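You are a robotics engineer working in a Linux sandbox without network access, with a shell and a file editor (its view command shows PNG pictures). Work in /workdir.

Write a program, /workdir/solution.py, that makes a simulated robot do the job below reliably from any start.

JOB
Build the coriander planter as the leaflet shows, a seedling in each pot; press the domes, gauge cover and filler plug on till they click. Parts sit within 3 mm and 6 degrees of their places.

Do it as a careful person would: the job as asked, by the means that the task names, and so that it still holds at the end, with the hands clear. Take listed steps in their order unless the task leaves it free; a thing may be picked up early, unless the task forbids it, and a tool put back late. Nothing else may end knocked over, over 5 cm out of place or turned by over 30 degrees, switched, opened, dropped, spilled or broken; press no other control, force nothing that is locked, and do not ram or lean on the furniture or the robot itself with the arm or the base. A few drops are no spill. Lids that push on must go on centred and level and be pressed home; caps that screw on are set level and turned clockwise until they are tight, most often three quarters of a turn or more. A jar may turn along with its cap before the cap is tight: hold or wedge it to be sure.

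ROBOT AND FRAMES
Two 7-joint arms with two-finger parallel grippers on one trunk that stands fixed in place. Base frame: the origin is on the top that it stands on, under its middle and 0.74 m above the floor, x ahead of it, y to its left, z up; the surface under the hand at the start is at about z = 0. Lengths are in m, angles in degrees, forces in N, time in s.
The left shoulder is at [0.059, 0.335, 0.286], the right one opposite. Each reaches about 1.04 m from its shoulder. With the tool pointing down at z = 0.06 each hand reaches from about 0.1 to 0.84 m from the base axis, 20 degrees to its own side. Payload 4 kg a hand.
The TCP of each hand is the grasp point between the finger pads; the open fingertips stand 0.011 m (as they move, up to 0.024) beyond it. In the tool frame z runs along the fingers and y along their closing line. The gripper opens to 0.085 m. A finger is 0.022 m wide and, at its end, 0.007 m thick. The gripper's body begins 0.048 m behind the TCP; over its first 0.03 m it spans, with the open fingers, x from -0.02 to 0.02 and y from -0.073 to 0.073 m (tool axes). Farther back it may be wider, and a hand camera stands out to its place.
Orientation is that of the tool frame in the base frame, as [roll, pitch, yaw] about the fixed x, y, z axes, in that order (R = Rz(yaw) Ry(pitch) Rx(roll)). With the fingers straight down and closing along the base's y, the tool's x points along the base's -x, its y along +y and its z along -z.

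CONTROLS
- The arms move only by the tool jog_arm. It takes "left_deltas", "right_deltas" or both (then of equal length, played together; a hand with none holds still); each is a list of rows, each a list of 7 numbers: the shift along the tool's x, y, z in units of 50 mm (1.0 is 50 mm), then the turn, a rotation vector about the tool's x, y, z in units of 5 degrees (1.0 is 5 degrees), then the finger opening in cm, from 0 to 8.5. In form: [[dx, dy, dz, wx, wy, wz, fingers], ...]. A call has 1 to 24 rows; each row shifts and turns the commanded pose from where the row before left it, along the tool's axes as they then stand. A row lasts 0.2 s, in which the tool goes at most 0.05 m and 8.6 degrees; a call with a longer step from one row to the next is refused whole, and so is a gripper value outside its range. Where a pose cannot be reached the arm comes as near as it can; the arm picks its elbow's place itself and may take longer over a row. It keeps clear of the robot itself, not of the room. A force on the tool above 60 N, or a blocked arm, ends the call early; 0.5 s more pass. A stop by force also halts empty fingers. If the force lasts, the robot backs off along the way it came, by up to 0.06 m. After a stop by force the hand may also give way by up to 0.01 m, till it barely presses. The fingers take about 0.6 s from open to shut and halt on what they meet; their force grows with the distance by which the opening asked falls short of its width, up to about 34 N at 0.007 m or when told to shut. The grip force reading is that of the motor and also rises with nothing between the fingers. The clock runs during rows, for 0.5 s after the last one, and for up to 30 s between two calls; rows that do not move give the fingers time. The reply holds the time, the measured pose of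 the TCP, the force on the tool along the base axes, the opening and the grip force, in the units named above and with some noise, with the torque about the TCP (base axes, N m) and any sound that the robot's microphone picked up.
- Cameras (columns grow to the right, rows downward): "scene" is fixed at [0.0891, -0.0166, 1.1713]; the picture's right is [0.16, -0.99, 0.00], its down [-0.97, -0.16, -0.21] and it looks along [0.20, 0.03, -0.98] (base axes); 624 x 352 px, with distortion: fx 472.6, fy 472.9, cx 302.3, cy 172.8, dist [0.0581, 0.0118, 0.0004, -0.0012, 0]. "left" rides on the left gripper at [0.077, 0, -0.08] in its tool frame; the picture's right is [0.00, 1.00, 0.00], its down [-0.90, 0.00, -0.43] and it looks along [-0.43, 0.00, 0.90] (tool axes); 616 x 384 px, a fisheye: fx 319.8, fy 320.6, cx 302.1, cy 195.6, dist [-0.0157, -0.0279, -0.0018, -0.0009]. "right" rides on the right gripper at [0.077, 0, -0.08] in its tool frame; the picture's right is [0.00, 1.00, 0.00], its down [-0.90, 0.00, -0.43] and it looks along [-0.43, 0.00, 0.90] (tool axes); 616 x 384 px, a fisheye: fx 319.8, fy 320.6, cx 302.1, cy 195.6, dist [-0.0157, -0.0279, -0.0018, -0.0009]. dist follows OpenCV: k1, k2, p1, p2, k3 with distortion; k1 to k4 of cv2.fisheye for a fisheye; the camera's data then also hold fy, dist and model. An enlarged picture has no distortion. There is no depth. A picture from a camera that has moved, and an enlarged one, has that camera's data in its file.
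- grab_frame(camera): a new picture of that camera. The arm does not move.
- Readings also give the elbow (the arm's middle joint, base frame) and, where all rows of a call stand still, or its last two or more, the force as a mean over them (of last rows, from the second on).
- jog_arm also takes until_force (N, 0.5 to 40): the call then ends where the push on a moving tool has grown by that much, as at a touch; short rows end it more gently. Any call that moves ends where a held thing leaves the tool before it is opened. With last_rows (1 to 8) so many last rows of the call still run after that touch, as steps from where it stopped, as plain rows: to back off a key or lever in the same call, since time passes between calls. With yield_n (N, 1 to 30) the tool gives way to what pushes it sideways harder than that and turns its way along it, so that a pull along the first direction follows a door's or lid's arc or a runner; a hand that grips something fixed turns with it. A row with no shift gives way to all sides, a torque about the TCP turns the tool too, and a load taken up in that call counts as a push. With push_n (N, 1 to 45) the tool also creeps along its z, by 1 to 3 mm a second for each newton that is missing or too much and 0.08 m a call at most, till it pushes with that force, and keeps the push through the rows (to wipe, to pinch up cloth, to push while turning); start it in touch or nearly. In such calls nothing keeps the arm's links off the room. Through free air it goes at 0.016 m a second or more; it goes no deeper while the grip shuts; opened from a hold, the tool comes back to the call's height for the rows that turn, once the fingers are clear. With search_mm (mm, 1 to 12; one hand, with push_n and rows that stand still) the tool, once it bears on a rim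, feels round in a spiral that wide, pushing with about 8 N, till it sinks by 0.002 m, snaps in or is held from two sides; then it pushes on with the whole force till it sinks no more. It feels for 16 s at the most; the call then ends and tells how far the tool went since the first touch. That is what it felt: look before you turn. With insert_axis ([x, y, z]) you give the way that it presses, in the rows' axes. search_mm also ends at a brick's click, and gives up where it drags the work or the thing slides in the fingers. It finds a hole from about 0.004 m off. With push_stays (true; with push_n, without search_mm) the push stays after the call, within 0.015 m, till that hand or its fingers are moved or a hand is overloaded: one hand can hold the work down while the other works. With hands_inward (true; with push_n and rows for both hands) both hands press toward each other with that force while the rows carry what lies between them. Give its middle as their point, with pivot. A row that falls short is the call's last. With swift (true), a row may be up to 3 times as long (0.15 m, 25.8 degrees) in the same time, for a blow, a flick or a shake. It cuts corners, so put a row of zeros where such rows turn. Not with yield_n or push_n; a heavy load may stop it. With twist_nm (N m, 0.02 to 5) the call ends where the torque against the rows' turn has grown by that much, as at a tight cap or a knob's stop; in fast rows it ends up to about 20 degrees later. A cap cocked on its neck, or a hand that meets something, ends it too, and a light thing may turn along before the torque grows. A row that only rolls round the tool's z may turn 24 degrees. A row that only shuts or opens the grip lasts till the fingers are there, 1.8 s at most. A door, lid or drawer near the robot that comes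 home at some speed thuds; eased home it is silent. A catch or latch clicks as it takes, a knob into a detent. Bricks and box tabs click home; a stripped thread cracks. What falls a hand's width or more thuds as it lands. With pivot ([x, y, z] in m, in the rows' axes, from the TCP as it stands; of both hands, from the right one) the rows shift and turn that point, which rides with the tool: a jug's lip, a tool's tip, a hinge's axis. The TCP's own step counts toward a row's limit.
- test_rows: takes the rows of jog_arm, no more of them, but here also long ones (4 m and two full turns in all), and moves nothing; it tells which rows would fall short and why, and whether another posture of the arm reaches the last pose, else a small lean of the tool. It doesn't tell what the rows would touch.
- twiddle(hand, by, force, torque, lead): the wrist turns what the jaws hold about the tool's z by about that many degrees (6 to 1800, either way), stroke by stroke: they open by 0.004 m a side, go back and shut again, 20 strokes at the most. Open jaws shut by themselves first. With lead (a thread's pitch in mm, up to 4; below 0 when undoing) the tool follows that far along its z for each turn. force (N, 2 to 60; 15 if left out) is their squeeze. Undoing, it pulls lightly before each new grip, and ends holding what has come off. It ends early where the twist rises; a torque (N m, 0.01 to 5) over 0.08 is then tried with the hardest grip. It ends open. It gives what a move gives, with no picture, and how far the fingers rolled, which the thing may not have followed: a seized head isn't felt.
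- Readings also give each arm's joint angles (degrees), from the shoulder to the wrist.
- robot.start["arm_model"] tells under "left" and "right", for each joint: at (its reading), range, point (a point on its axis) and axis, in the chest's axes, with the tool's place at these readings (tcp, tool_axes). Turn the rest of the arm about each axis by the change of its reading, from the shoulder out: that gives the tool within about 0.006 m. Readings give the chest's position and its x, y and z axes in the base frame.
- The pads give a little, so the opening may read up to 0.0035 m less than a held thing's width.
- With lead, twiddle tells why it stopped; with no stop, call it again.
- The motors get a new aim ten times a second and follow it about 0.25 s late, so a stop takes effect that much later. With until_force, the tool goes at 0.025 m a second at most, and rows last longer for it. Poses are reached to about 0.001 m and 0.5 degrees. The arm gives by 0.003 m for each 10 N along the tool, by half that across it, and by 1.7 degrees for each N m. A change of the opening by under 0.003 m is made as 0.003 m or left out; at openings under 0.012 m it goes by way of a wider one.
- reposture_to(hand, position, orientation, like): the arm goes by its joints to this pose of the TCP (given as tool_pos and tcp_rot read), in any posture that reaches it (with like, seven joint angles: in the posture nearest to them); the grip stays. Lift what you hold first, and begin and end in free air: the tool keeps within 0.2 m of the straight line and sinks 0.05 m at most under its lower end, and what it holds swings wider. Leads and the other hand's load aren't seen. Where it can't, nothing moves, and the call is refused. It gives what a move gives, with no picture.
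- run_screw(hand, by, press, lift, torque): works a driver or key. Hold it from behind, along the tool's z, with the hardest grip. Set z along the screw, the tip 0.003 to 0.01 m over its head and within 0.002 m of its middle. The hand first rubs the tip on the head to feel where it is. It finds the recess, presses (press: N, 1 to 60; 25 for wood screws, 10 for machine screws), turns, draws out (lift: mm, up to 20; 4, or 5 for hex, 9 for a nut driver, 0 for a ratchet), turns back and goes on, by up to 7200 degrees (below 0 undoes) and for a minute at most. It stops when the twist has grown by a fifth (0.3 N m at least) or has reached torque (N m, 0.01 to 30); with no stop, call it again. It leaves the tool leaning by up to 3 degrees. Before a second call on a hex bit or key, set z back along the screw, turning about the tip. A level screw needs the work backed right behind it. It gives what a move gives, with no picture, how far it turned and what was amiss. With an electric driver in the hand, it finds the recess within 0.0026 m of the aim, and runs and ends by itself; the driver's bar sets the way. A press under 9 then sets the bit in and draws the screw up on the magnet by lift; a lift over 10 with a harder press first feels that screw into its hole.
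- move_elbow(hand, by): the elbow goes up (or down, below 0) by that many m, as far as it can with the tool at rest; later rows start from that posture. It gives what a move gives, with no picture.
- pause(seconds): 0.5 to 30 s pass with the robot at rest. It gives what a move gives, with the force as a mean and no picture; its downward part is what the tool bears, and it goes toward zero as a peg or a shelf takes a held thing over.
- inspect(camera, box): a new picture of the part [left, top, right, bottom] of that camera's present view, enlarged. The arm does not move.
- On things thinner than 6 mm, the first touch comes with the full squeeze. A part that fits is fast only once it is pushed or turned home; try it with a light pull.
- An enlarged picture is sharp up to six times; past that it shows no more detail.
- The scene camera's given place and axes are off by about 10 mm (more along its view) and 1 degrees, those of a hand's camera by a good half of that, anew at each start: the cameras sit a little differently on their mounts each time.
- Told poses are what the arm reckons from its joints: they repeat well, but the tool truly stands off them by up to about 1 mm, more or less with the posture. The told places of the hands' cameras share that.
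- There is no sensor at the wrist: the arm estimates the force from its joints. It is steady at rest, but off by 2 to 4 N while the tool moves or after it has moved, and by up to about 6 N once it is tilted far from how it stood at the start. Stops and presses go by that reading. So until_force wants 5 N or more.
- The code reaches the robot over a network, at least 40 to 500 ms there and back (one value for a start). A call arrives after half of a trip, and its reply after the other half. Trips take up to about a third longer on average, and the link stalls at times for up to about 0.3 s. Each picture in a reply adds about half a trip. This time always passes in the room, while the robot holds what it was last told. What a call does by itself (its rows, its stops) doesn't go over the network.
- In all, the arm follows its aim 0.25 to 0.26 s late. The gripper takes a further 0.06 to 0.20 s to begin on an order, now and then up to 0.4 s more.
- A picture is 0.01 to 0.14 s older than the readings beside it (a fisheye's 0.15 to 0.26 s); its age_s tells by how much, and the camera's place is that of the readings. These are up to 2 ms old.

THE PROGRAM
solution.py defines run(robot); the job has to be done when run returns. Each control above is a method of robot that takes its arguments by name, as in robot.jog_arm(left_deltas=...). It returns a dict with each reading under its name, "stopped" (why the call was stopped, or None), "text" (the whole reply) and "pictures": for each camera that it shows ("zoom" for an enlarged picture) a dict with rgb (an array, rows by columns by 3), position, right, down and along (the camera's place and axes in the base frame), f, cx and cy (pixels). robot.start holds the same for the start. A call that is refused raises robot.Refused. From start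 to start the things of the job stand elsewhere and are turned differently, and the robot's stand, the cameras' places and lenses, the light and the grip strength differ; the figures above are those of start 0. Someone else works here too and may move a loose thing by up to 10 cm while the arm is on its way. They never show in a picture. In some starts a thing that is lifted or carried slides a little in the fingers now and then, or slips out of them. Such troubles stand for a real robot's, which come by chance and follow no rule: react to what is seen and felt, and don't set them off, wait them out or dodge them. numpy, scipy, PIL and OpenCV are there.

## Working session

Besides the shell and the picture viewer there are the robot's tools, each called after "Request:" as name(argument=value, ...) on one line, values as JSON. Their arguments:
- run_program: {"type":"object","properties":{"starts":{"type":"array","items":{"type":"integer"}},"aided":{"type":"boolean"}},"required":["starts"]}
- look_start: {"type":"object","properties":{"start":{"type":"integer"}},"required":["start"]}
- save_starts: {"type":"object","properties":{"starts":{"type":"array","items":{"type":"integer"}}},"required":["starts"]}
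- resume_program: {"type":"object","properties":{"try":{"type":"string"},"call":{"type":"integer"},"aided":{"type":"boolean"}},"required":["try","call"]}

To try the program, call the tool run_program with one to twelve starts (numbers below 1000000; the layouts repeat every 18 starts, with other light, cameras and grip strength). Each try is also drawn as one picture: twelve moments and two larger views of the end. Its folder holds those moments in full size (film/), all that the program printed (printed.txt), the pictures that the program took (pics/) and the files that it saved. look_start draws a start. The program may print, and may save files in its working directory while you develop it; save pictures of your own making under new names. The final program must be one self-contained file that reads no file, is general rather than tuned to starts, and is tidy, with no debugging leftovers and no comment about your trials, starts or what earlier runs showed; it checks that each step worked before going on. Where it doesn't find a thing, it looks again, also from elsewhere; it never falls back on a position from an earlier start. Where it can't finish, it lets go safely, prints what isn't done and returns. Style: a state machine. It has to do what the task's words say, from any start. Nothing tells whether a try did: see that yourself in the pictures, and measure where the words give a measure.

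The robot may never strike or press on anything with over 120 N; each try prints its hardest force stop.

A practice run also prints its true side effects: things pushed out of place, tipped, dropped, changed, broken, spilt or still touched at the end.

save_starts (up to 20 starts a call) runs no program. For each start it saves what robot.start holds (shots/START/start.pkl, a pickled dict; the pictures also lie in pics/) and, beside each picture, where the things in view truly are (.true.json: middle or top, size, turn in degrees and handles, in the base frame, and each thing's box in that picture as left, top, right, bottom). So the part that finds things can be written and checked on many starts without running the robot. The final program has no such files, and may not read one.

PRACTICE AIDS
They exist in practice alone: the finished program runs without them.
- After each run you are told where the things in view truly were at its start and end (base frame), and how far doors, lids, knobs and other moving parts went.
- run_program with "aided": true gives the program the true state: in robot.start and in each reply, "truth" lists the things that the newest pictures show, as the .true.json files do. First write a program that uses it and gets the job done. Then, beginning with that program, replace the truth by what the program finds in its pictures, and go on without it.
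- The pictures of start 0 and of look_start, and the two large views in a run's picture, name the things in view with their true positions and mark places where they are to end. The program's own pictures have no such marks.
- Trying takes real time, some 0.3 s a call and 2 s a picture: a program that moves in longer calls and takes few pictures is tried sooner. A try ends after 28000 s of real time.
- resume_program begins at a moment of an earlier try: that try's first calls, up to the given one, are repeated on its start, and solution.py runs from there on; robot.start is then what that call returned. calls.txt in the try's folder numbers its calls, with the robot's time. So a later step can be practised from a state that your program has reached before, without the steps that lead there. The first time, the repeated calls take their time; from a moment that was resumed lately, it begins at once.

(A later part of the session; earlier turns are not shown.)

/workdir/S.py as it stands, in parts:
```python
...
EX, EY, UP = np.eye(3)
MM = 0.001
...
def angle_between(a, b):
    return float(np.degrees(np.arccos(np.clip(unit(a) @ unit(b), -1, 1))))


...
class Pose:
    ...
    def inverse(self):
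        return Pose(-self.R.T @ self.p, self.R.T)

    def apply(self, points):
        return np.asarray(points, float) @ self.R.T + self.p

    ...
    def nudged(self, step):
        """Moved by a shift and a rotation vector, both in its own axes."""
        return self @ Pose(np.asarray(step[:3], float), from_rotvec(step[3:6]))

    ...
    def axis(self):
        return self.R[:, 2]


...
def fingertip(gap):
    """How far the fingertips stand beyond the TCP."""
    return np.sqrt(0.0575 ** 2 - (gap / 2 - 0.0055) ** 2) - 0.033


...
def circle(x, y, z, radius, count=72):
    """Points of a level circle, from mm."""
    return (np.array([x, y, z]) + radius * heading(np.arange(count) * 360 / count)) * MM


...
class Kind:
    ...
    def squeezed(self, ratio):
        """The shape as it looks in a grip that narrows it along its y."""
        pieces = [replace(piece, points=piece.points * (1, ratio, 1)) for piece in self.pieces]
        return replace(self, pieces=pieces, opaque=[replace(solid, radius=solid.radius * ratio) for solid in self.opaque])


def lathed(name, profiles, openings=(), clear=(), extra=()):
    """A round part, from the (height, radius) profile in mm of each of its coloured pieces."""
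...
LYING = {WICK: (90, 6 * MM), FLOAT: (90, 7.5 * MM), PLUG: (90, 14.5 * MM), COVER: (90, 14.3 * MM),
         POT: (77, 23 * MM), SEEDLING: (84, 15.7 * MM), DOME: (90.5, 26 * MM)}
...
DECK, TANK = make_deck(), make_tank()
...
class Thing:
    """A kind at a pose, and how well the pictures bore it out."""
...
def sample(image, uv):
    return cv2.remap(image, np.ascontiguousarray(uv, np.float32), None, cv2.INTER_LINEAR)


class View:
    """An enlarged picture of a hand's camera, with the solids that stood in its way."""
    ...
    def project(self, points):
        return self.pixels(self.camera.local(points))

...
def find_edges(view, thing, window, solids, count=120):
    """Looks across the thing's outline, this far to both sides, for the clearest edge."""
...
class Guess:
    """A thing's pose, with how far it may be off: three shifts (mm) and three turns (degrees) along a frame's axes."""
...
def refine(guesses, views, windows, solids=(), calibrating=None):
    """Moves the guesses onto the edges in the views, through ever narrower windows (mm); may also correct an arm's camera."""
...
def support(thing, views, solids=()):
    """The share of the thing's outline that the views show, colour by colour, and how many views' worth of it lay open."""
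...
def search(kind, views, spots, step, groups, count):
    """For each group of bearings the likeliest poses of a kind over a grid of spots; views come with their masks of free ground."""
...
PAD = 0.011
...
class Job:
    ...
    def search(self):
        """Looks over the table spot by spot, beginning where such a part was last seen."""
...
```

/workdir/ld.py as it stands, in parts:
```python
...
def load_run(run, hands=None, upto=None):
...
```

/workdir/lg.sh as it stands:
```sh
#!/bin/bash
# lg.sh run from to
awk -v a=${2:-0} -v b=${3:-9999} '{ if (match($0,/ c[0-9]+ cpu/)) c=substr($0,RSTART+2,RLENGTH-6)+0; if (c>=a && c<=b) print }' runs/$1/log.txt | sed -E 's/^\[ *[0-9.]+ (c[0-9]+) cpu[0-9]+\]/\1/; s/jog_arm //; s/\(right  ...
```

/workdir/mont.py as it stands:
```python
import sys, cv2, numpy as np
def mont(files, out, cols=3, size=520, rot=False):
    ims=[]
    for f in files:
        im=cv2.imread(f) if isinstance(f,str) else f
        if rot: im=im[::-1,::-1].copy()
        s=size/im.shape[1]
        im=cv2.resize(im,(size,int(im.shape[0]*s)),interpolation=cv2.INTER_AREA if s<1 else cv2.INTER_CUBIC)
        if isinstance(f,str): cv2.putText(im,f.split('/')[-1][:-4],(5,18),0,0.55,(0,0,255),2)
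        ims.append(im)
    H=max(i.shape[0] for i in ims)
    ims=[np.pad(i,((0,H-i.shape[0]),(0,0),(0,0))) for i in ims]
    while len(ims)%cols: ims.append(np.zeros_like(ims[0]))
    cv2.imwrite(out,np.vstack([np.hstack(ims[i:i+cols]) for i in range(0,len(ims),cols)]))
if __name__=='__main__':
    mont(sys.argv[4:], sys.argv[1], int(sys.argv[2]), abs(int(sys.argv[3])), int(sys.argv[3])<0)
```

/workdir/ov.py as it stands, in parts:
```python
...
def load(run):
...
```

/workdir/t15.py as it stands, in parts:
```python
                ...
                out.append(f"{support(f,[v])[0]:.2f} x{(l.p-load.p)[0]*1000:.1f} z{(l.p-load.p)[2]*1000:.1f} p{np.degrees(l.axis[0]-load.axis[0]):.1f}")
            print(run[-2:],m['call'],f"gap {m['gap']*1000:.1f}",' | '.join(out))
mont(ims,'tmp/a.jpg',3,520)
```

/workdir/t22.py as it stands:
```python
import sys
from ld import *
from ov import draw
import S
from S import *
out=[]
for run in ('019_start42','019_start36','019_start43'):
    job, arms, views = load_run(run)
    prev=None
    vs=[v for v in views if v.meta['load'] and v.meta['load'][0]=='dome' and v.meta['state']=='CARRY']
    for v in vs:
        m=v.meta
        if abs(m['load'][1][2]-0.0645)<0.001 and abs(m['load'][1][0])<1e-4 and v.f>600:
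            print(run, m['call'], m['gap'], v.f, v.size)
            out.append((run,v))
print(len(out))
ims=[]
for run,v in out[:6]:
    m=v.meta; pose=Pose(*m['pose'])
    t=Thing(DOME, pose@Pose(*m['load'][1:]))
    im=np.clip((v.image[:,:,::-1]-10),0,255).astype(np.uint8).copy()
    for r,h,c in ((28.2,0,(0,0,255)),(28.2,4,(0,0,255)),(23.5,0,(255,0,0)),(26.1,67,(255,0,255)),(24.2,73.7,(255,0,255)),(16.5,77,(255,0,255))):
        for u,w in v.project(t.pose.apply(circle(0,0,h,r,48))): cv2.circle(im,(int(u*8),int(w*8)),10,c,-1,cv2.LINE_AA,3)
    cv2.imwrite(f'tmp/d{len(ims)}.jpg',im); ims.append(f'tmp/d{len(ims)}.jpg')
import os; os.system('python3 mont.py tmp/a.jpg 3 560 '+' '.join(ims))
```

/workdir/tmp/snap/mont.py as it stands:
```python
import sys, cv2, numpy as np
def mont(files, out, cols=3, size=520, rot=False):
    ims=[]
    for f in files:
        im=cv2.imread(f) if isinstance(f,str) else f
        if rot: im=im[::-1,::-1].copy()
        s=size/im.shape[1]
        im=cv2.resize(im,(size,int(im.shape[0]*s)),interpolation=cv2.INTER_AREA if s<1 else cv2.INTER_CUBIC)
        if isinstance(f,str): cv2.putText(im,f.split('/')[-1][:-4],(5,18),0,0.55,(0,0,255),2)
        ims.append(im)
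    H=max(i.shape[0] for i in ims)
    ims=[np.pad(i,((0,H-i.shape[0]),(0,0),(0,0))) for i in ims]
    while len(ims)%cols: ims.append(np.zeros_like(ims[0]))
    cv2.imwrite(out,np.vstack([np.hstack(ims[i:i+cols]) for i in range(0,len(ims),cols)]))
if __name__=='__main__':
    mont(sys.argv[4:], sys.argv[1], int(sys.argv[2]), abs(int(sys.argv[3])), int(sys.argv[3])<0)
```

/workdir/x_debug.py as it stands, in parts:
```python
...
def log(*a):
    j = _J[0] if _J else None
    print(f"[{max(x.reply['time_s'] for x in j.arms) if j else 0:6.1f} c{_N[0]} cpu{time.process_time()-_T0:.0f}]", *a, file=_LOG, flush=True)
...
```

View /workdir/tmp/a.jpg

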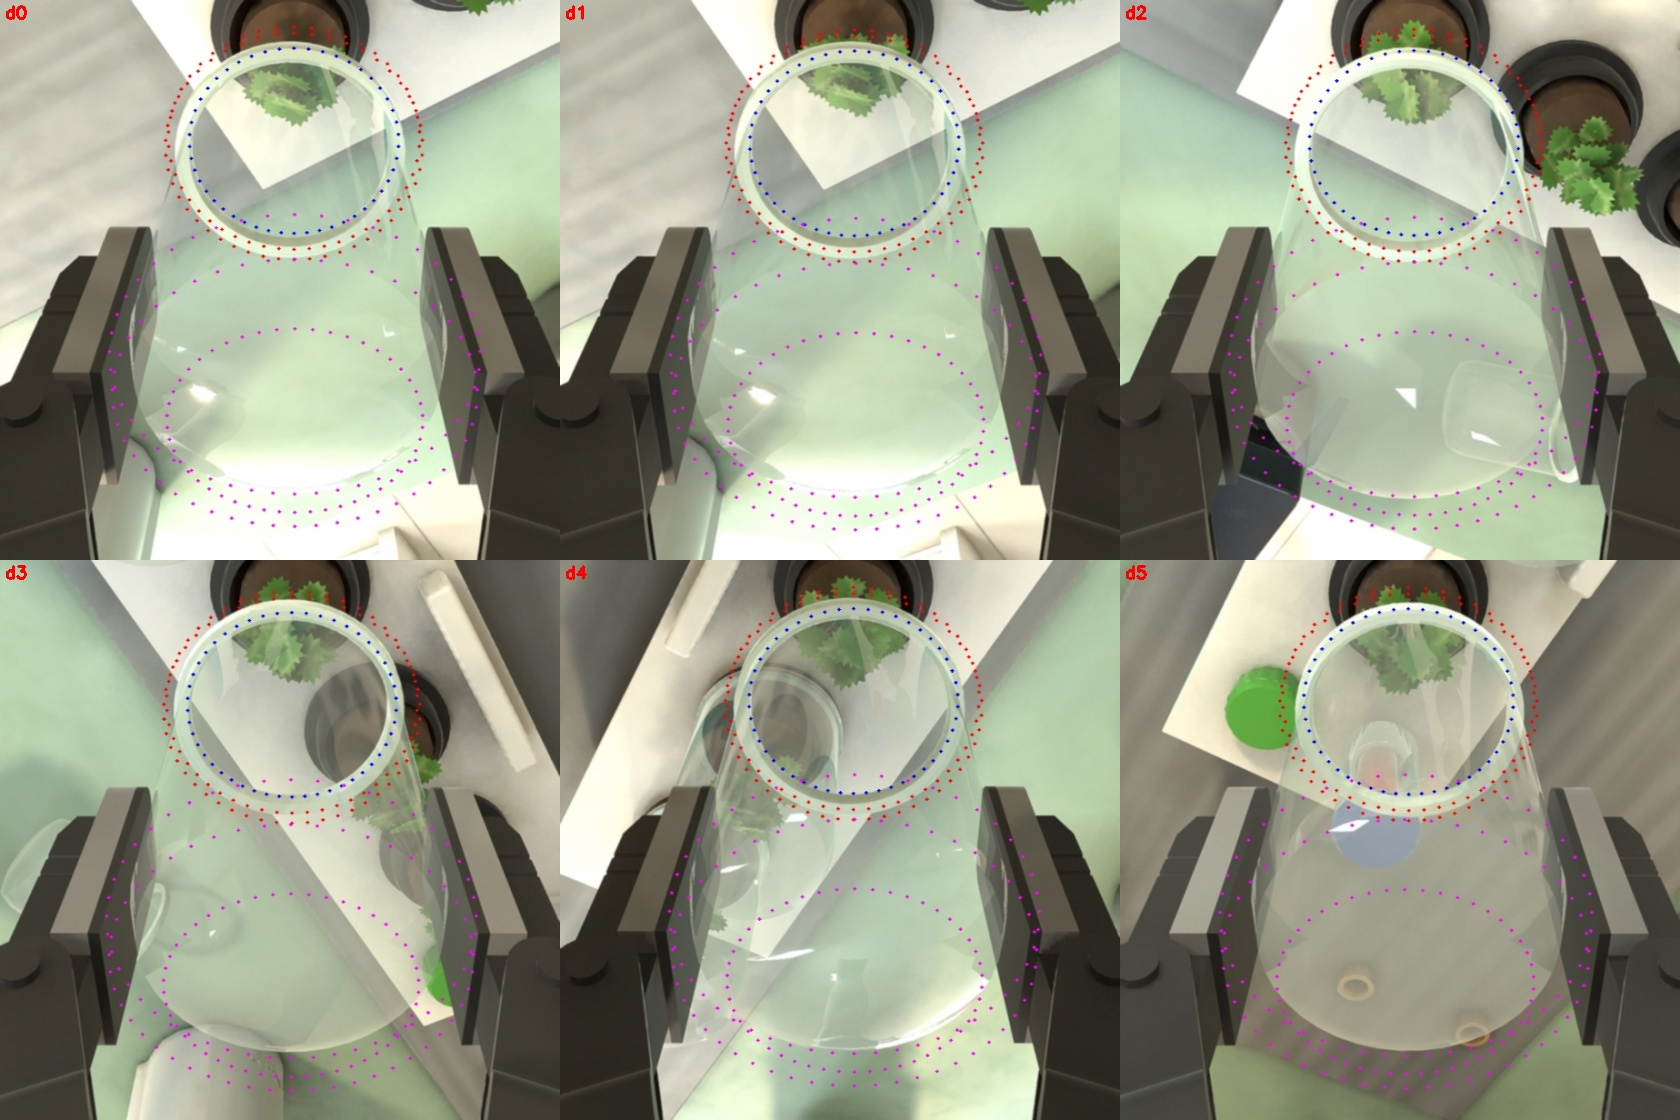

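```bash
cd /workdir; sed -i "s/    m=v.meta; pose=Pose(\*m\['pose'\])/    m=v.meta; pose=Pose(*m['pose']); v.arm.correction=m['cor']; print(np.round(m['cor'][:3]*1000,1))/; s/for run,v in out\[:6\]/for run,v in [out[i] for i in (0,4,6,8,10,12)]/" t22.py; export OMP_NUM_THREADS=1 OPENBLAS_NUM_THREADS=1; timeout 300 python3 t22.py | tail -6
```

```text
[  0.3  -1.9 -11. ]
[  0.3  -1.9 -11. ]
[-2.5  1.  -2.7]
[-2.5  1.  -2.7]
[ 0.8 -5.3 12.2]
[ 0.8 -5.3 12.2]
```

View /workdir/tmp/a.jpg

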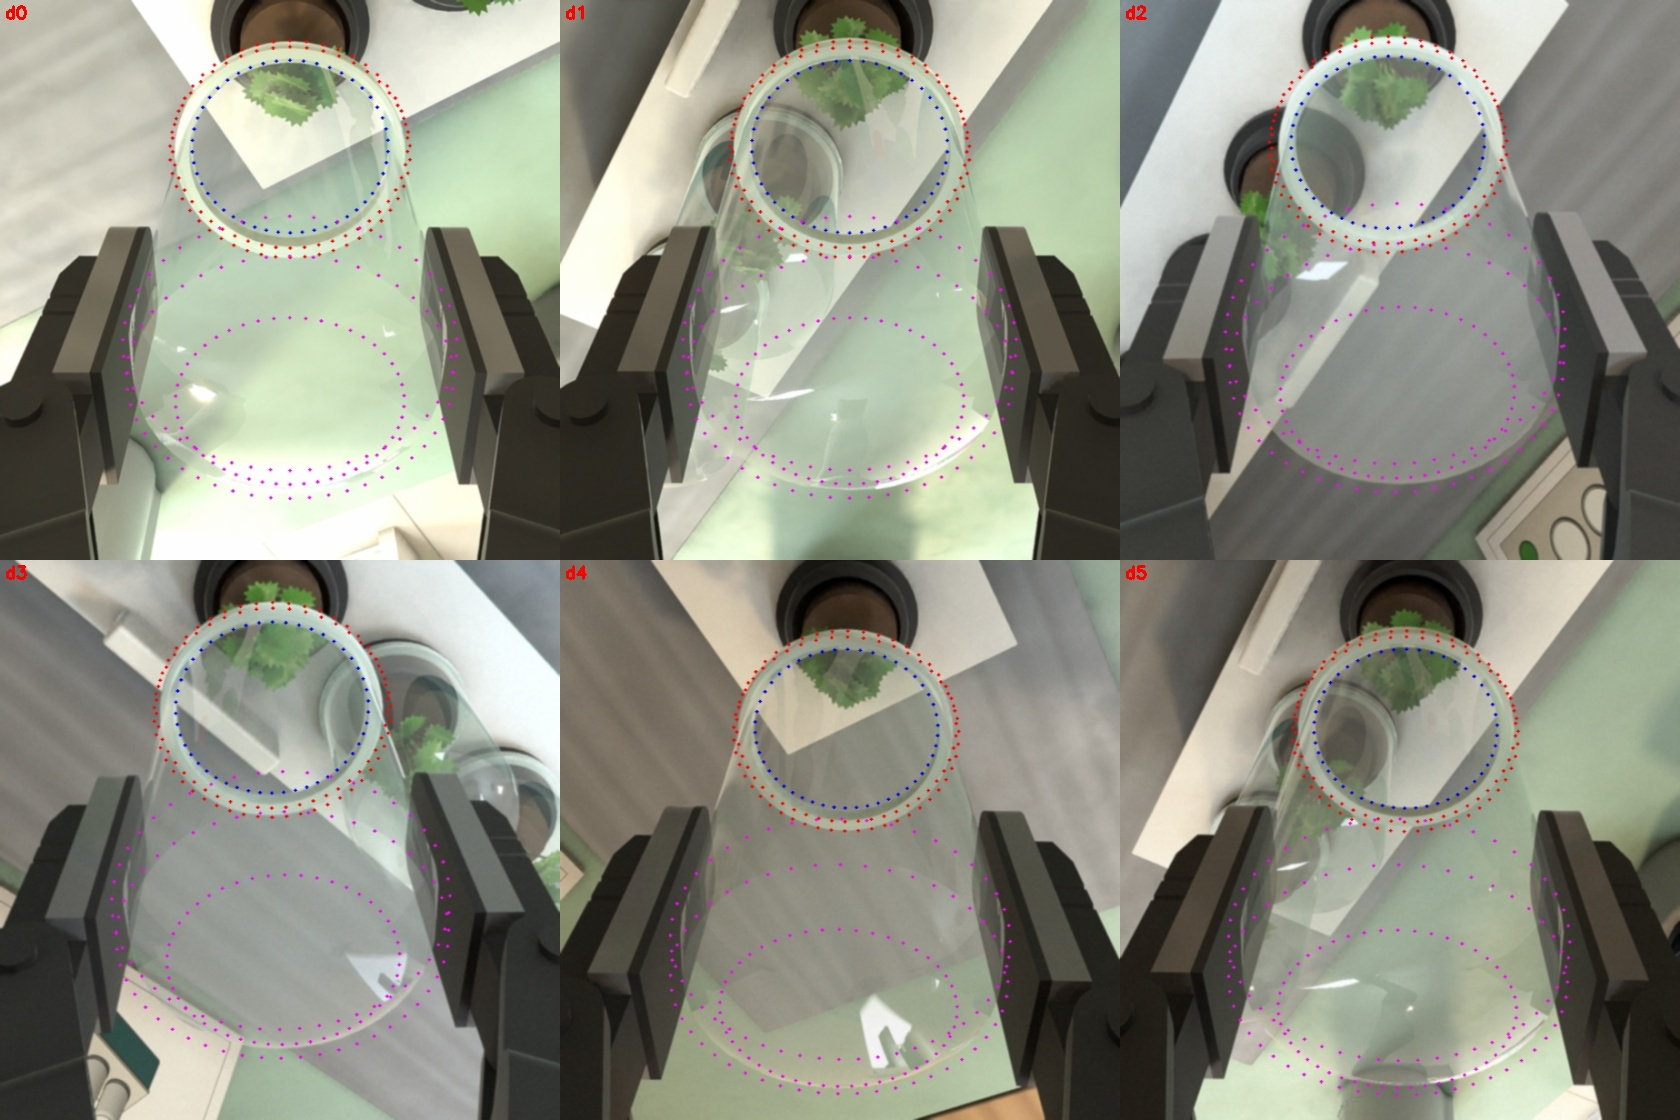

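```bash
cd /workdir; cat > slips.py <<'E'
import re,sys,glob,numpy as np
for f in sorted(sum([glob.glob(f'runs/{p}*/log.txt') for p in sys.argv[1:]],[])):
    kind=None; out=[]
    for l in open(f):
        c=re.search(r' c(\d+) cpu',l)
        m=re.search(r'held (.*)@.* foot \[(.*?)\] ax \[(.*?)\]',l)
        if m: kind=m[1]; prev=np.array(eval(m[2])); pa=np.array([float(x) for x in m[3].split()]); continue
        m=re.search(r'in hand foot \[(.*?)\] ax \[(.*?)\] b([\d.]+) (.*)',l)
        if m:
            p=np.array(eval(m[1])); a=np.array([float(x) for x in m[2].split()]); d=p-prev; ang=np.degrees(np.arccos(np.clip(a@pa/np.linalg.norm(a)/np.linalg.norm(pa),-1,1)))
            if np.linalg.norm(d)>3 or ang>4: out.append(f"c{c[1]} {kind} d{np.round(d).astype(int).tolist()} {ang:.0f}deg b{m[3]}/{m[4].split()[0] if m[4].strip() else ''}")
            prev,pa=p,a
        if 'lost its part' in l: out.append(f'c{c[1]} LOST {kind}')
    print(f.split('/')[1], '; '.join(out))
E
python3 slips.py 016 017 018 019
```

```text
019_start36 c332 pot d[1, 0, -7] 3deg b0.45/30; c491 seedling d[6, 0, 11] 11deg b0.37/0; c561 dome d[-1, 1, 3] 1deg b0.62/62; c594 dome d[-6, 0, -2] 8deg b0.82/54; c607 dome d[-7, 0, -4] 9deg b0.77/57; c693 dome d[-4, 0, -1] 5deg b0.91/; c710 dome d[0, 0, 3] 1deg b0.55/55
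019_start37 
019_start39 c94 wick d[-3, 1, 6] 2deg b0.62/40; c174 deck d[-2, 0, 8] 1deg b0.46/29; c180 deck d[-1, 1, 7] 1deg b0.59/7; c193 deck d[-8, 0, 3] 13deg b0.68/33; c274 deck d[-1, 1, 7] 1deg b0.51/20; c278 deck d[-1, 0, 8] 1deg b0.70/38; c306 float d[-1, 0, 5] 1deg b0.51/37; c354 gauge cover d[5, 1, 6] 10deg b0.84/53
019_start40 c150 deck d[-3, 0, 8] 1deg b0.78/27; c431 pot d[-2, 0, 3] 1deg b0.63/
019_start42 c514 seedling d[-3, 1, 3] 3deg b0.95/; c589 dome d[-8, 0, 0] 11deg b0.44/25; c609 dome d[-4, -1, -1] 2deg b0.29/29; c622 dome d[-8, 0, -2] 7deg b0.39/39; c655 dome d[-5, 0, 0] 3deg b0.24/24; c667 dome d[-14, 0, 3] 17deg b0.48/4; c698 dome d[-4, 0, 6] 6deg b0.49/31
019_start43 c577 dome d[-4, 0, 2] 1deg b0.60/30
```

```bash
cd /workdir; W=170 ./lg.sh 019_start36 325 334 | grep -v -E "\{\} "; W=170 ./lg.sh 019_start36 484 494 | grep -v -E "\{\} "; cd runs/019_start36; python3 ../../mont.py ../../tmp/a.jpg 3 500 o332_hand.jpg o491_hand.jpg o594_hand.jpg ../019_start43/o577_hand.jpg ../019_start39/o354_hand.jpg o620_check.jpg
```

```text
c327 {'until_force': 9} [309.7, 512.4, 33.8] F [-1.7, -0.9, 1.2] gap 0.0724 
c328 shut 51.7 40.4
c329 held pot@[309, 496, 23] ax[0.03, 0.97, 0.24] b0.90 gap 51.7 w 56.0 open 72.0 cost 4.0 tilt 31 slant 45 foot [-26.6, 0.0, 35.5] ax [ 0.707 0. -0.707]
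c329 RESET left 
c332 in hand foot [-25.3, -0.3, 28.3] ax [ 0.747 -0.001 -0.664] b0.45 30 45 37 32 19 29 45 30 31 35 22
c333 {'until_force': 7} [449.6, 169.0, 58.1] F [-0.7, -1.4, -0.1] gap 0.0517 
c334 {'until_force': 5} [449.6, 169.0, 57.3] F [-0.7, -1.3, 0.3] gap 0.0517 stopped in row 5 : touch
c334 let go [450.5, 164.9, 19.5] rel seat [-156.3, 159.5, -30.6] 
c484 aim seedling@[210, 356, 40] ax[-0.0, -0.0, 1.0] b0.84 all 0.81 close 0.70/0.7
c487 {'until_force': 9} [216.2, 354.7, 68.0] F [-0.2, -1.2, 1.0] gap 0.0517 
c488 shut 33.6 42.4
c489 held seedling@[210, 356, 40] ax[-0.0, -0.0, 1.0] b0.84 gap 33.6 w 35.4 open 51.4 cost 4.0 tilt 35 slant 35 foot [-27.0, 0.0, 50.7] ax [ 0.574 0. -0.819]
c489 RESET left 
c491 in hand foot [-20.8, 0.4, 62.0] ax [ 0.411 -0. -0.912] b0.37 0 26 32 0 37 14 16 25 0 0 17
c492 {'until_force': 7} [352.5, 279.3, 84.8] F [0.7, -1.2, 1.0] gap 0.0336 
c493 {'until_force': 5} [352.5, 279.9, 73.7] F [0.4, -0.5, 1.4] gap 0.0336 
c493 let go [349.4, 285.5, 8.6] rel seat [-341.2, 59.3, -45.0] 
```

View /workdir/tmp/a.jpg

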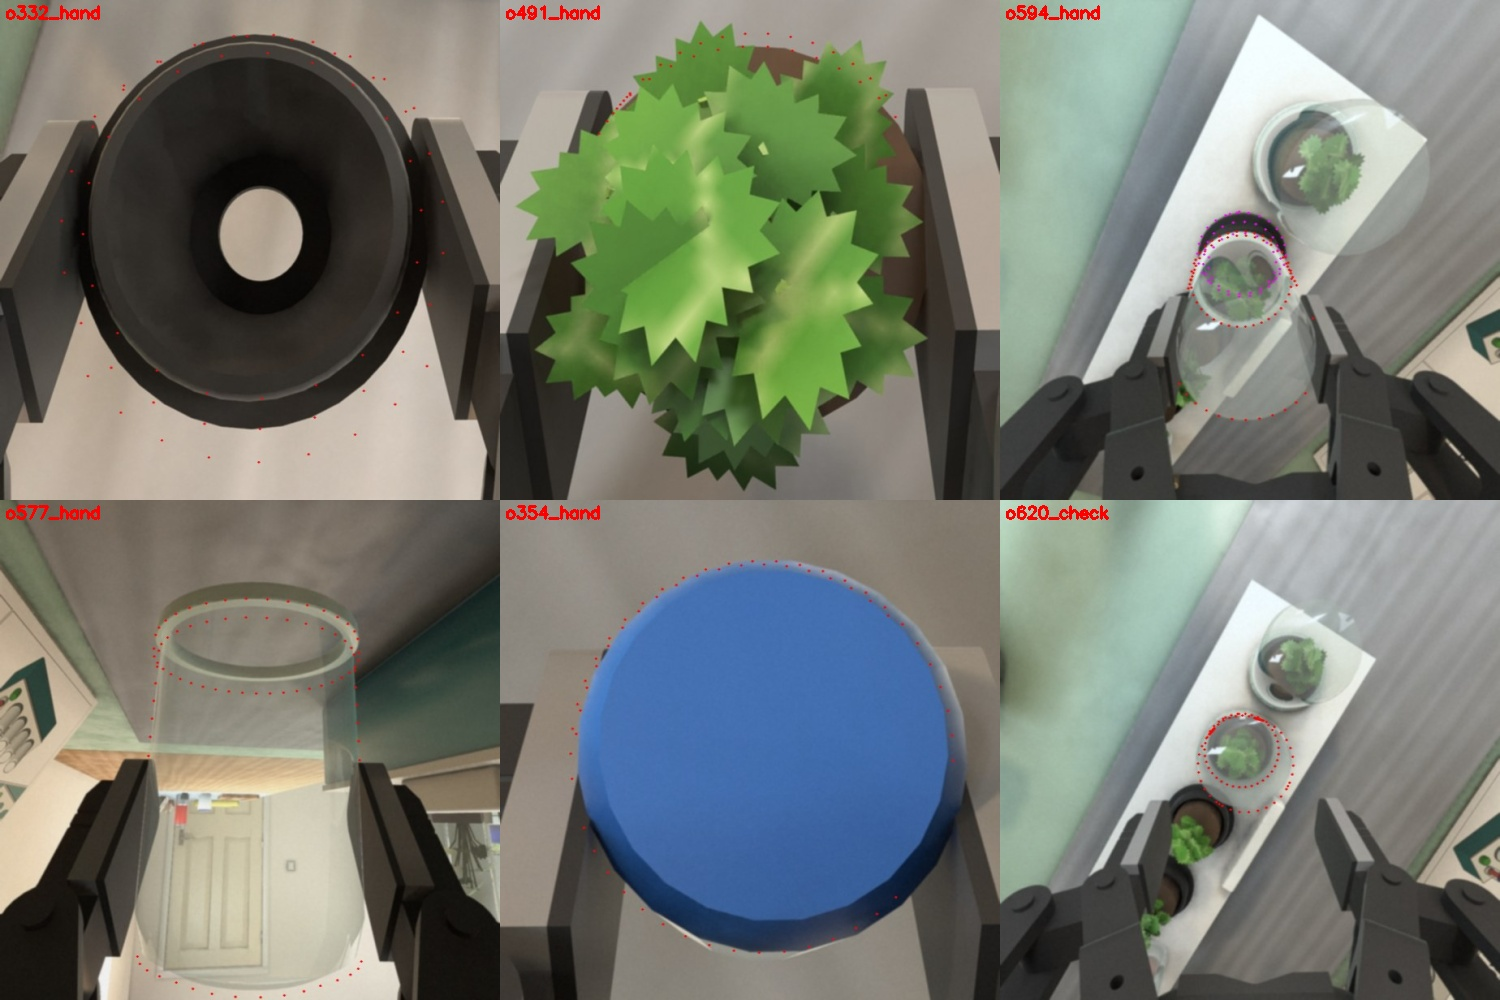

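```bash
cd /workdir; for r in 36 43; do c=$(grep "held dome" runs/019_start$r/log.txt | head -1 | sed -E 's/.* c([0-9]+) cpu.*/\1/'); W=140 ./lg.sh 019_start$r $c 999 | awk '/CARRY/{on=1} /VERIFY|RESET/{on=0} on' | grep -E "in hand|'until_force': 6|push_n|let go|AGAIN" | sed -E "s/\{'until_force': 6\}/feel/; s/stopped in row.*//; s/in hand //"; done
```

```text
c531 foot [-0.5, 0.0, 66.2] ax [-0. -0.002 -1. ] b0.60 60 20 46 53 7 26 38 6 29 17 44
c534 foot [0.2, -0.1, 66.5] ax [-0.018 0. -1. ] b0.47 47 16 40 46 6 24 17 11 37 48 18
c536 feel [290.6, 141.6, 162.6] F [0.5, 0.2, 1.8] gap 0.0517 
c537 {'push_n': 28} [289.3, 145.2, 161.2] F [-4.2, -1.2, 27.5] gap 0.0517 
c541 {'push_n': 40} [290.7, 143.6, 143.7] F [-3.5, -4.2, 34.0] gap 0.0519 heard: snap
c544 let go [291.5, 142.4, 76.9] rel seat [-2.6, -0.1, -12.1] clicked
c579 foot [-1.0, 1.2, 66.0] ax [ 0.005 -0.006 -1. ] b0.85 
c582 foot [-0.7, 0.4, 65.6] ax [ 0.003 0.001 -1. ] b0.80 
c584 feel [289.2, 75.0, 162.3] F [-0.3, 0.6, 2.8] gap 0.05 
c585 {'push_n': 28} [289.1, 76.5, 161.6] F [-3.1, -3.2, 27.1] gap 0.05 
c589 {'push_n': 40} [287.5, 80.4, 159.0] F [-6.9, -2.5, 40.0] gap 0.05 
c592 AGAIN does not click 5.2
c594 foot [-6.4, 0.6, 63.1] ax [ 0.138 0.003 -0.99 ] b0.82 54 30 82 26 7 45 62 12 47 9 63
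c596 feel [291.8, 71.6, 159.9] F [1.0, -0.1, 1.4] gap 0.0496 
c597 {'push_n': 28} [292.1, 73.9, 159.5] F [-1.4, -5.0, 26.2] gap 0.0496 
c601 {'push_n': 40} [289.1, 78.4, 156.9] F [-5.9, -5.1, 39.0] gap 0.0496 
c604 AGAIN does not click 4.7
c607 foot [-13.1, 0.9, 59.6] ax [ 0.291 0. -0.957] b0.77 57 19 77 25 9 40 23 7 56 28 32
c609 feel [292.8, 69.9, 157.2] F [0.8, 0.4, 1.7] gap 0.0496 
c610 {'push_n': 28} [292.6, 73.1, 156.7] F [0.9, -6.9, 25.8] gap 0.0496 
c614 {'push_n': 40} [291.8, 75.2, 145.7] F [0.5, -12.2, 37.1] gap 0.0496 heard: snap
c617 let go [290.5, 78.7, 85.0] rel seat [-5.0, -1.1, -4.0] clicked
c666 foot [-0.8, -0.5, 66.8] ax [ 0.003 0.001 -1. ] b0.68 
c669 foot [-1.1, 0.4, 67.3] ax [-0.009 -0.003 -1. ] b0.77 
c671 feel [289.2, 9.1, 156.6] F [0.2, 0.9, 3.9] gap 0.0508 
c672 {'push_n': 28} [290.2, 10.3, 154.5] F [-1.6, -4.2, 27.3] gap 0.0512 heard: snap
c675 let go [290.8, 11.1, 87.5] rel seat [-1.3, 0.3, -1.5] clicked
c740 foot [-0.8, 0.4, 66.8] ax [-0.005 0. -1. ] b0.64 
c743 foot [-1.4, 1.0, 67.3] ax [-0.013 -0.003 -1. ] b0.61 61 15 43 29 2 25 27 4 30 49 27
c745 feel [292.7, -58.4, 156.9] F [0.1, -0.3, 2.1] gap 0.0504 
c746 {'push_n': 28} [293.4, -57.5, 153.9] F [-3.5, -2.7, 25.7] gap 0.0504 heard: snap
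c749 let go [290.8, -55.9, 86.3] rel seat [-2.4, 0.0, -2.8] clicked
c445 foot [-1.0, 0.2, 66.2] ax [ 0.004 -0. -1. ] b0.63 
c448 foot [-0.5, -0.2, 66.0] ax [-0.006 0.002 -1. ] b0.59 59 21 31 34 5 12 15 2 27 26 37
c450 feel [290.0, 39.6, 156.0] F [0.4, -3.4, 5.7] gap 0.0517 
c451 {'push_n': 28} [291.2, 40.3, 153.5] F [-4.1, -5.1, 28.6] gap 0.052 heard: snap
c454 let go [292.0, 41.3, 87.7] rel seat [-0.9, 1.2, -1.6] clicked
c490 foot [0.1, -0.2, 65.0] ax [ 0.006 -0.003 -1. ] b0.79 
c493 foot [0.4, -0.5, 64.9] ax [-0.003 -0.002 -1. ] b0.78 
c495 feel [291.9, -26.9, 155.7] F [-0.3, -1.8, 2.3] gap 0.0497 hardest press of base, trunk or arm so far: 66 N | stops so far
c496 {'push_n': 28} [292.4, -25.7, 154.3] F [-2.8, -7.7, 28.8] gap 0.05 heard: snap | hardest press of base, trunk or arm so far: 66 N | sto
c499 let go [291.8, -26.3, 89.8] rel seat [-0.2, 0.3, 0.5] clicked
c536 foot [0.4, 0.3, 66.1] ax [-0.011 0.003 -1. ] b0.62 
c539 foot [0.3, 0.2, 66.2] ax [-0.021 0.003 -1. ] b0.69 
c541 feel [292.2, -91.6, 156.2] F [0.0, -2.3, 2.4] gap 0.0508 hardest press of base, trunk or arm so far: 66 N | stops so far:
c542 {'push_n': 28} [292.6, -90.4, 154.1] F [-2.4, -4.7, 27.8] gap 0.0511 heard: snap | hardest press of base, trunk or arm so far: 66 N | s
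c544 let go [292.0, -89.9, 88.1] rel seat [-1.8, 0.9, -1.1] clicked
c595 foot [-1.0, 0.5, 65.9] ax [ 0.005 -0.006 -1. ] b0.62 
c598 foot [-1.0, 0.4, 66.5] ax [-0.024 -0.004 -1. ] b0.69 
c600 feel [293.3, -155.6, 156.5] F [0.3, -2.1, 3.0] gap 0.0511 hardest press of base, trunk or arm so far: 66 N | stops so far
c601 {'push_n': 28} [293.2, -155.7, 154.5] F [-3.5, -5.5, 28.4] gap 0.0511 heard: snap | hardest press of base, trunk or arm so far: 66 N | 
c602 let go [292.4, -158.0, 88.3] rel seat [-0.4, 0.6, -0.9] clicked
```

```bash
cd /workdir; cat > t23.py <<'E'
from ld import *
from scipy.optimize import least_squares
out=[]
for run in ('019_start42','019_start36','019_start43'):
    job, arms, views = load_run(run)
    for v in views:
        m=v.meta
        if m['load'] and m['load'][0]=='dome' and m['state']=='CARRY' and abs(m['load'][1][2]-0.0645)<0.001 and abs(m['load'][1][0])<1e-4 and v.f>600:
            v.told=v.told.nudged(m['cor']); out.append(v)
pickle.dump([(v.image,v.told,v.f,v.centre,v.meta) for v in out],open('tmp/domes.pkl','wb'))
# radial profiles of brightness round the ring, in the plane h=4 and h=0
ims=[]
for v in out[::2]:
    m=v.meta; P=Pose(*m['pose'])@Pose(*m['load'][1:])
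    g=np.stack(np.meshgrid(np.arange(-34,34,0.14),np.arange(-34,34,0.14),[4.0],indexing='ij'),-1)[:,:,0]*MM
    im=sample(v.image,v.project(P.apply(g)))
    im=np.clip((im[:,:,::-1]-10-60)*1.4,0,255).astype(np.uint8).copy()
    for r in (23.5,28.2):
        for a in range(0,360,10): cv2.circle(im,(int((34+r*np.cos(np.radians(a)))/0.14),int((34+r*np.sin(np.radians(a)))/0.14)),1,(0,0,255),-1)
    cv2.putText(im,f"{m['gap']*1000:.1f}",(200,240),0,0.7,(255,0,0),2)
    cv2.imwrite(f'tmp/d{len(ims)}.jpg',im); ims.append(f'tmp/d{len(ims)}.jpg')
os.system('python3 mont.py tmp/a.jpg 3 486 '+' '.join(ims[:6]))
E
export OMP_NUM_THREADS=1 OPENBLAS_NUM_THREADS=1; timeout 300 python3 t23.py
```

```text
(no output)
```

View /workdir/tmp/a.jpg

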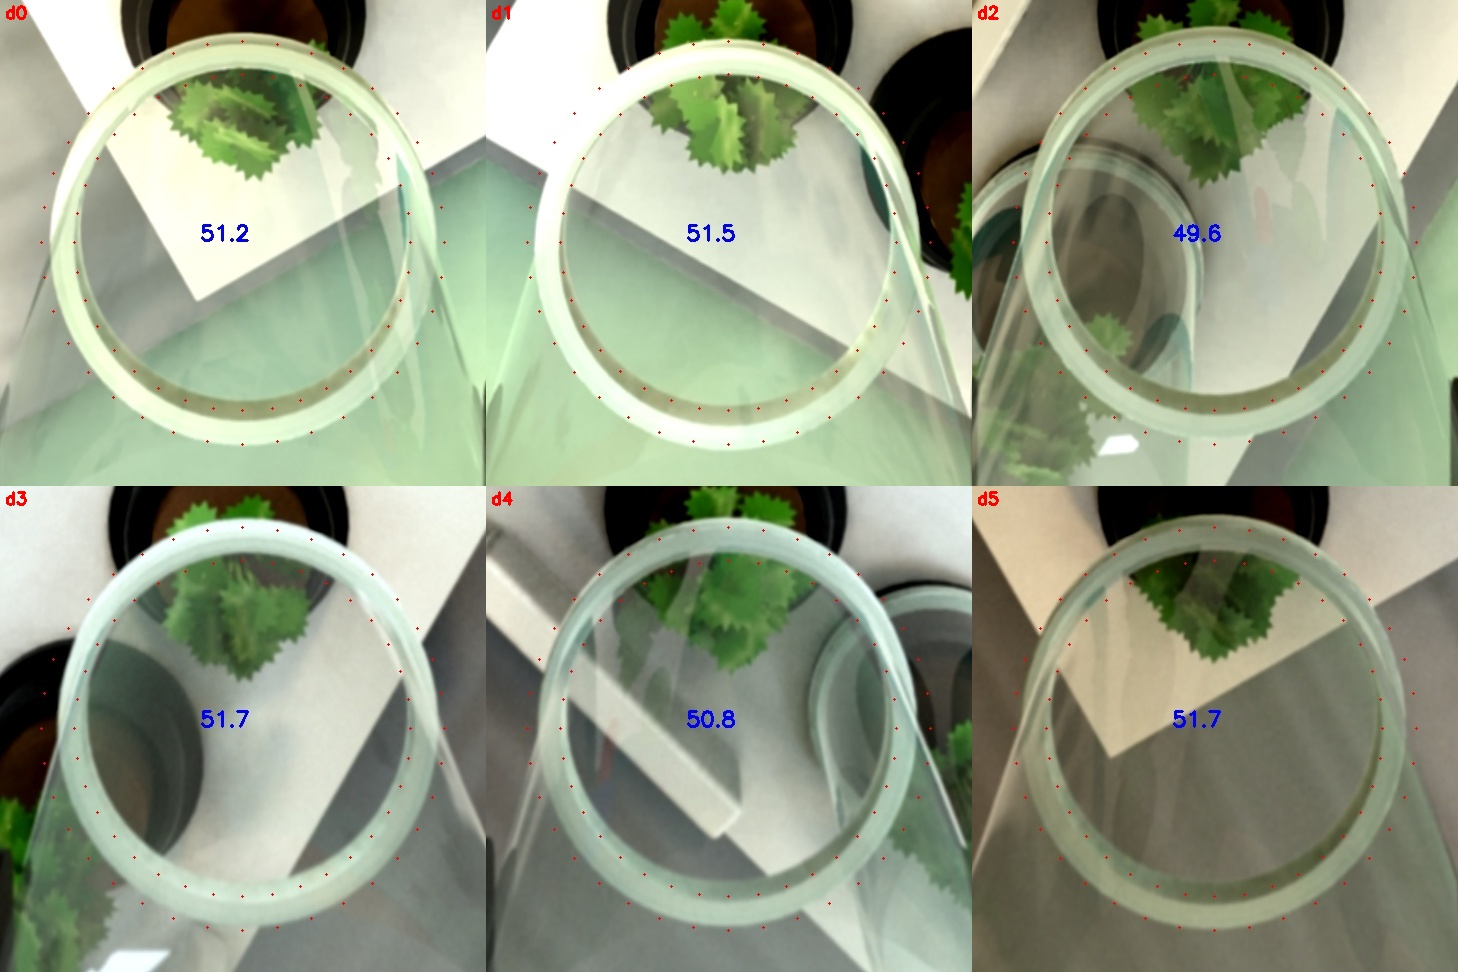

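```bash
cd /workdir; cat > inhand.py <<'E'
"""Collects first in-hand views of all runs."""
from ld import *
import re,sys
out=[]
for d in sorted(glob.glob('runs/01[6-9]_*')+glob.glob('runs/02*_*')):
    run=d[5:]
    if not os.path.exists(d+'/views.pkl'): continue
    shut=[(int(re.search(r' c(\d+) cpu',l)[1]),float(l.split()[-1])) for l in open(d+'/log.txt') if '  shut ' in l]
    calls={int(re.search(r' c(\d+) cpu',l)[1]) for l in open(d+'/log.txt') if 'in hand' in l}
    try: job, arms, views = load_run(run)
    except Exception as e: print(run,e); continue
    last=None
    for v in views:
        m=v.meta
        if m['load'] and m['call'] in calls and shut:
            c,F=[s for s in shut if s[0]<m['call']][-1]
            m['first']=c!=last; last=c; m['F']=F; m['run']=run
            out.append((np.clip(v.image-10,0,255).round().astype(np.uint8),v.told.nudged(m['cor']),v.f,v.centre,v.blockers,m))
pickle.dump(out,open('tmp/inhand.pkl','wb')); print(len(out))
E
cat > ih.py <<'E'
import pickle, numpy as np
from S import *
class A: correction=np.zeros(6)
KINDS={k.name:k for k in list(LYING)+[DECK]}
def views():
    for im,told,f,c,bl,m in pickle.load(open('tmp/inhand.pkl','rb')):
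        v=View.__new__(View); v.arm=A; v.image=im.astype(np.float32)+10; v.told=told; v.f=f; v.centre=c; v.blockers=bl; v.size=np.array(im.shape[1::-1]); v.meta=m
        yield v
E
cat > t24.py <<'E'
from ih import *
import collections
D2=lathed("dome", [("milky", [(0, 28.2), (4, 28.2)]), ("milky", [(4, 26.9), (67, 26.1), (73.7, 24.2), (77, 16.5)])], openings=[(4,24.6)], clear=[0, 1])
KINDS['dome']=D2
res=collections.defaultdict(list)
for v in views():
    m=v.meta
    if not m['first'] or m['load'][0]=='deck': continue
    kind=KINDS[m['load'][0]]; tool=Pose(*m['pose']); P=tool@Pose(*m['load'][1:]); slant=angle_between(Pose(*m['load'][1:]).axis,-UP)
    if slant>5: continue
    pads=tool@Pose(UP*(fingertip(m['gap'])-PAD),np.eye(3)); rs=np.arange(0.86,1.02,0.01); bs=[]; fs=[]
    for r in rs:
        f,=refine([Guess(Thing(kind.squeezed(r),P),pads,(3,.7,2,.7,4,.7))],[v],(3,2,1.2,.8))
        e=find_edges(v,f,1.5*MM,[]); bs.append(np.mean(np.exp(-(e.offset/e.scale/0.0004)**2)*np.minimum(e.strength/0.05,1))); fs.append(f)
    i=np.argmax(np.convolve(bs,[.5,1,.5],'same')); f=fs[i]; L=tool.inverse()@f.pose
    res[kind.name].append((m['F'],rs[i],m['gap']*1000,support(f,[v])[0],*((L.p-m['load'][1])*1000),np.degrees(L.axis[0])))
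np.set_printoptions(precision=2,suppress=True,linewidth=150)
for k,r in res.items():
    r=np.array(sorted(r)); print(k,len(r),'median',np.median(r,0),'sd',r.std(0))
    if k in('dome','pot','seedling'): print(' ',' '.join(f'{a:.0f}:{b:.2f}({g:.0f})' for a,b,g,*_ in r))
E
export OMP_NUM_THREADS=1 OPENBLAS_NUM_THREADS=1; timeout 500 python3 inhand.py; timeout 500 python3 t24.py
```

```text
350
wick 24 median [36.4   1.   12.    0.93 -0.31  0.25  0.21  1.06] sd [5.68 0.03 0.19 0.08 0.74 0.56 0.3  0.54]
float 6 median [36.1   1.01 14.8   0.8   0.01  0.23  0.59  0.02] sd [5.75 0.01 0.09 0.18 0.76 0.54 0.41 0.39]
filler plug 6 median [36.2   1.   28.85  0.92  0.86  0.33  0.17 -0.99] sd [5.69 0.01 0.23 0.03 1.08 0.46 0.43 0.55]
gauge cover 6 median [36.35  1.01 29.3   0.76 -0.11  0.21 -0.05  0.66] sd [5.61 0.   0.33 0.07 0.85 0.6  0.42 0.17]
pot 37 median [36.1   0.93 43.1   0.53  0.09  0.28  1.   -0.05] sd [5.01 0.02 0.78 0.05 0.68 0.44 0.57 0.21]
  26:0.94(42) 27:0.95(43) 27:0.94(42) 27:1.00(44) 28:1.01(44) 28:0.94(42) 28:0.94(42) 28:0.94(44) 29:0.94(44) 35:0.93(42) 35:0.93(43) 35:0.93(44) 35:0.94(43) 35:0.93(44) 36:0.93(43) 36:0.93(44) 36:0.93(43) 36:0.93(44) 36:0.93(44) 36:0.93(44) 36:0.92(42) 36:0.92(43) 36:0.93(42) 39:0.93(43) 39:0.93(42) 40:0.93(41) 40:0.93(44) 40:0.92(42) 40:0.92(43) 40:0.92(42) 40:0.92(43) 41:0.92(44) 41:0.93(43) 41:0.93(41) 42:0.92(43) 42:0.91(43) 42:0.93(43)
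seedling 17 median [35.6   0.95 33.3   0.71  0.43  0.65  0.08 -0.13] sd [6.3  0.01 0.29 0.08 0.81 0.63 0.51 0.32]
  28:0.96(34) 28:0.94(33) 28:0.95(33) 28:0.97(33) 28:0.96(33) 29:0.96(33) 29:0.96(34) 29:0.96(34) 36:0.95(33) 36:0.95(33) 36:0.95(33) 36:0.95(34) 43:0.95(34) 43:0.95(33) 43:0.95(33) 43:0.94(33) 43:0.94(33)
dome 14 median [35.15  0.96 51.15  0.64 -0.57  0.05  1.18  0.61] sd [5.51 0.   0.75 0.08 0.69 0.47 0.56 0.29]
  28:0.96(52) 28:0.96(52) 28:0.96(51) 28:0.96(52) 29:0.96(50) 29:0.96(52) 35:0.96(50) 35:0.95(51) 35:0.95(52) 35:0.96(51) 42:0.95(52) 42:0.95(50) 42:0.95(50) 42:0.95(51)
```

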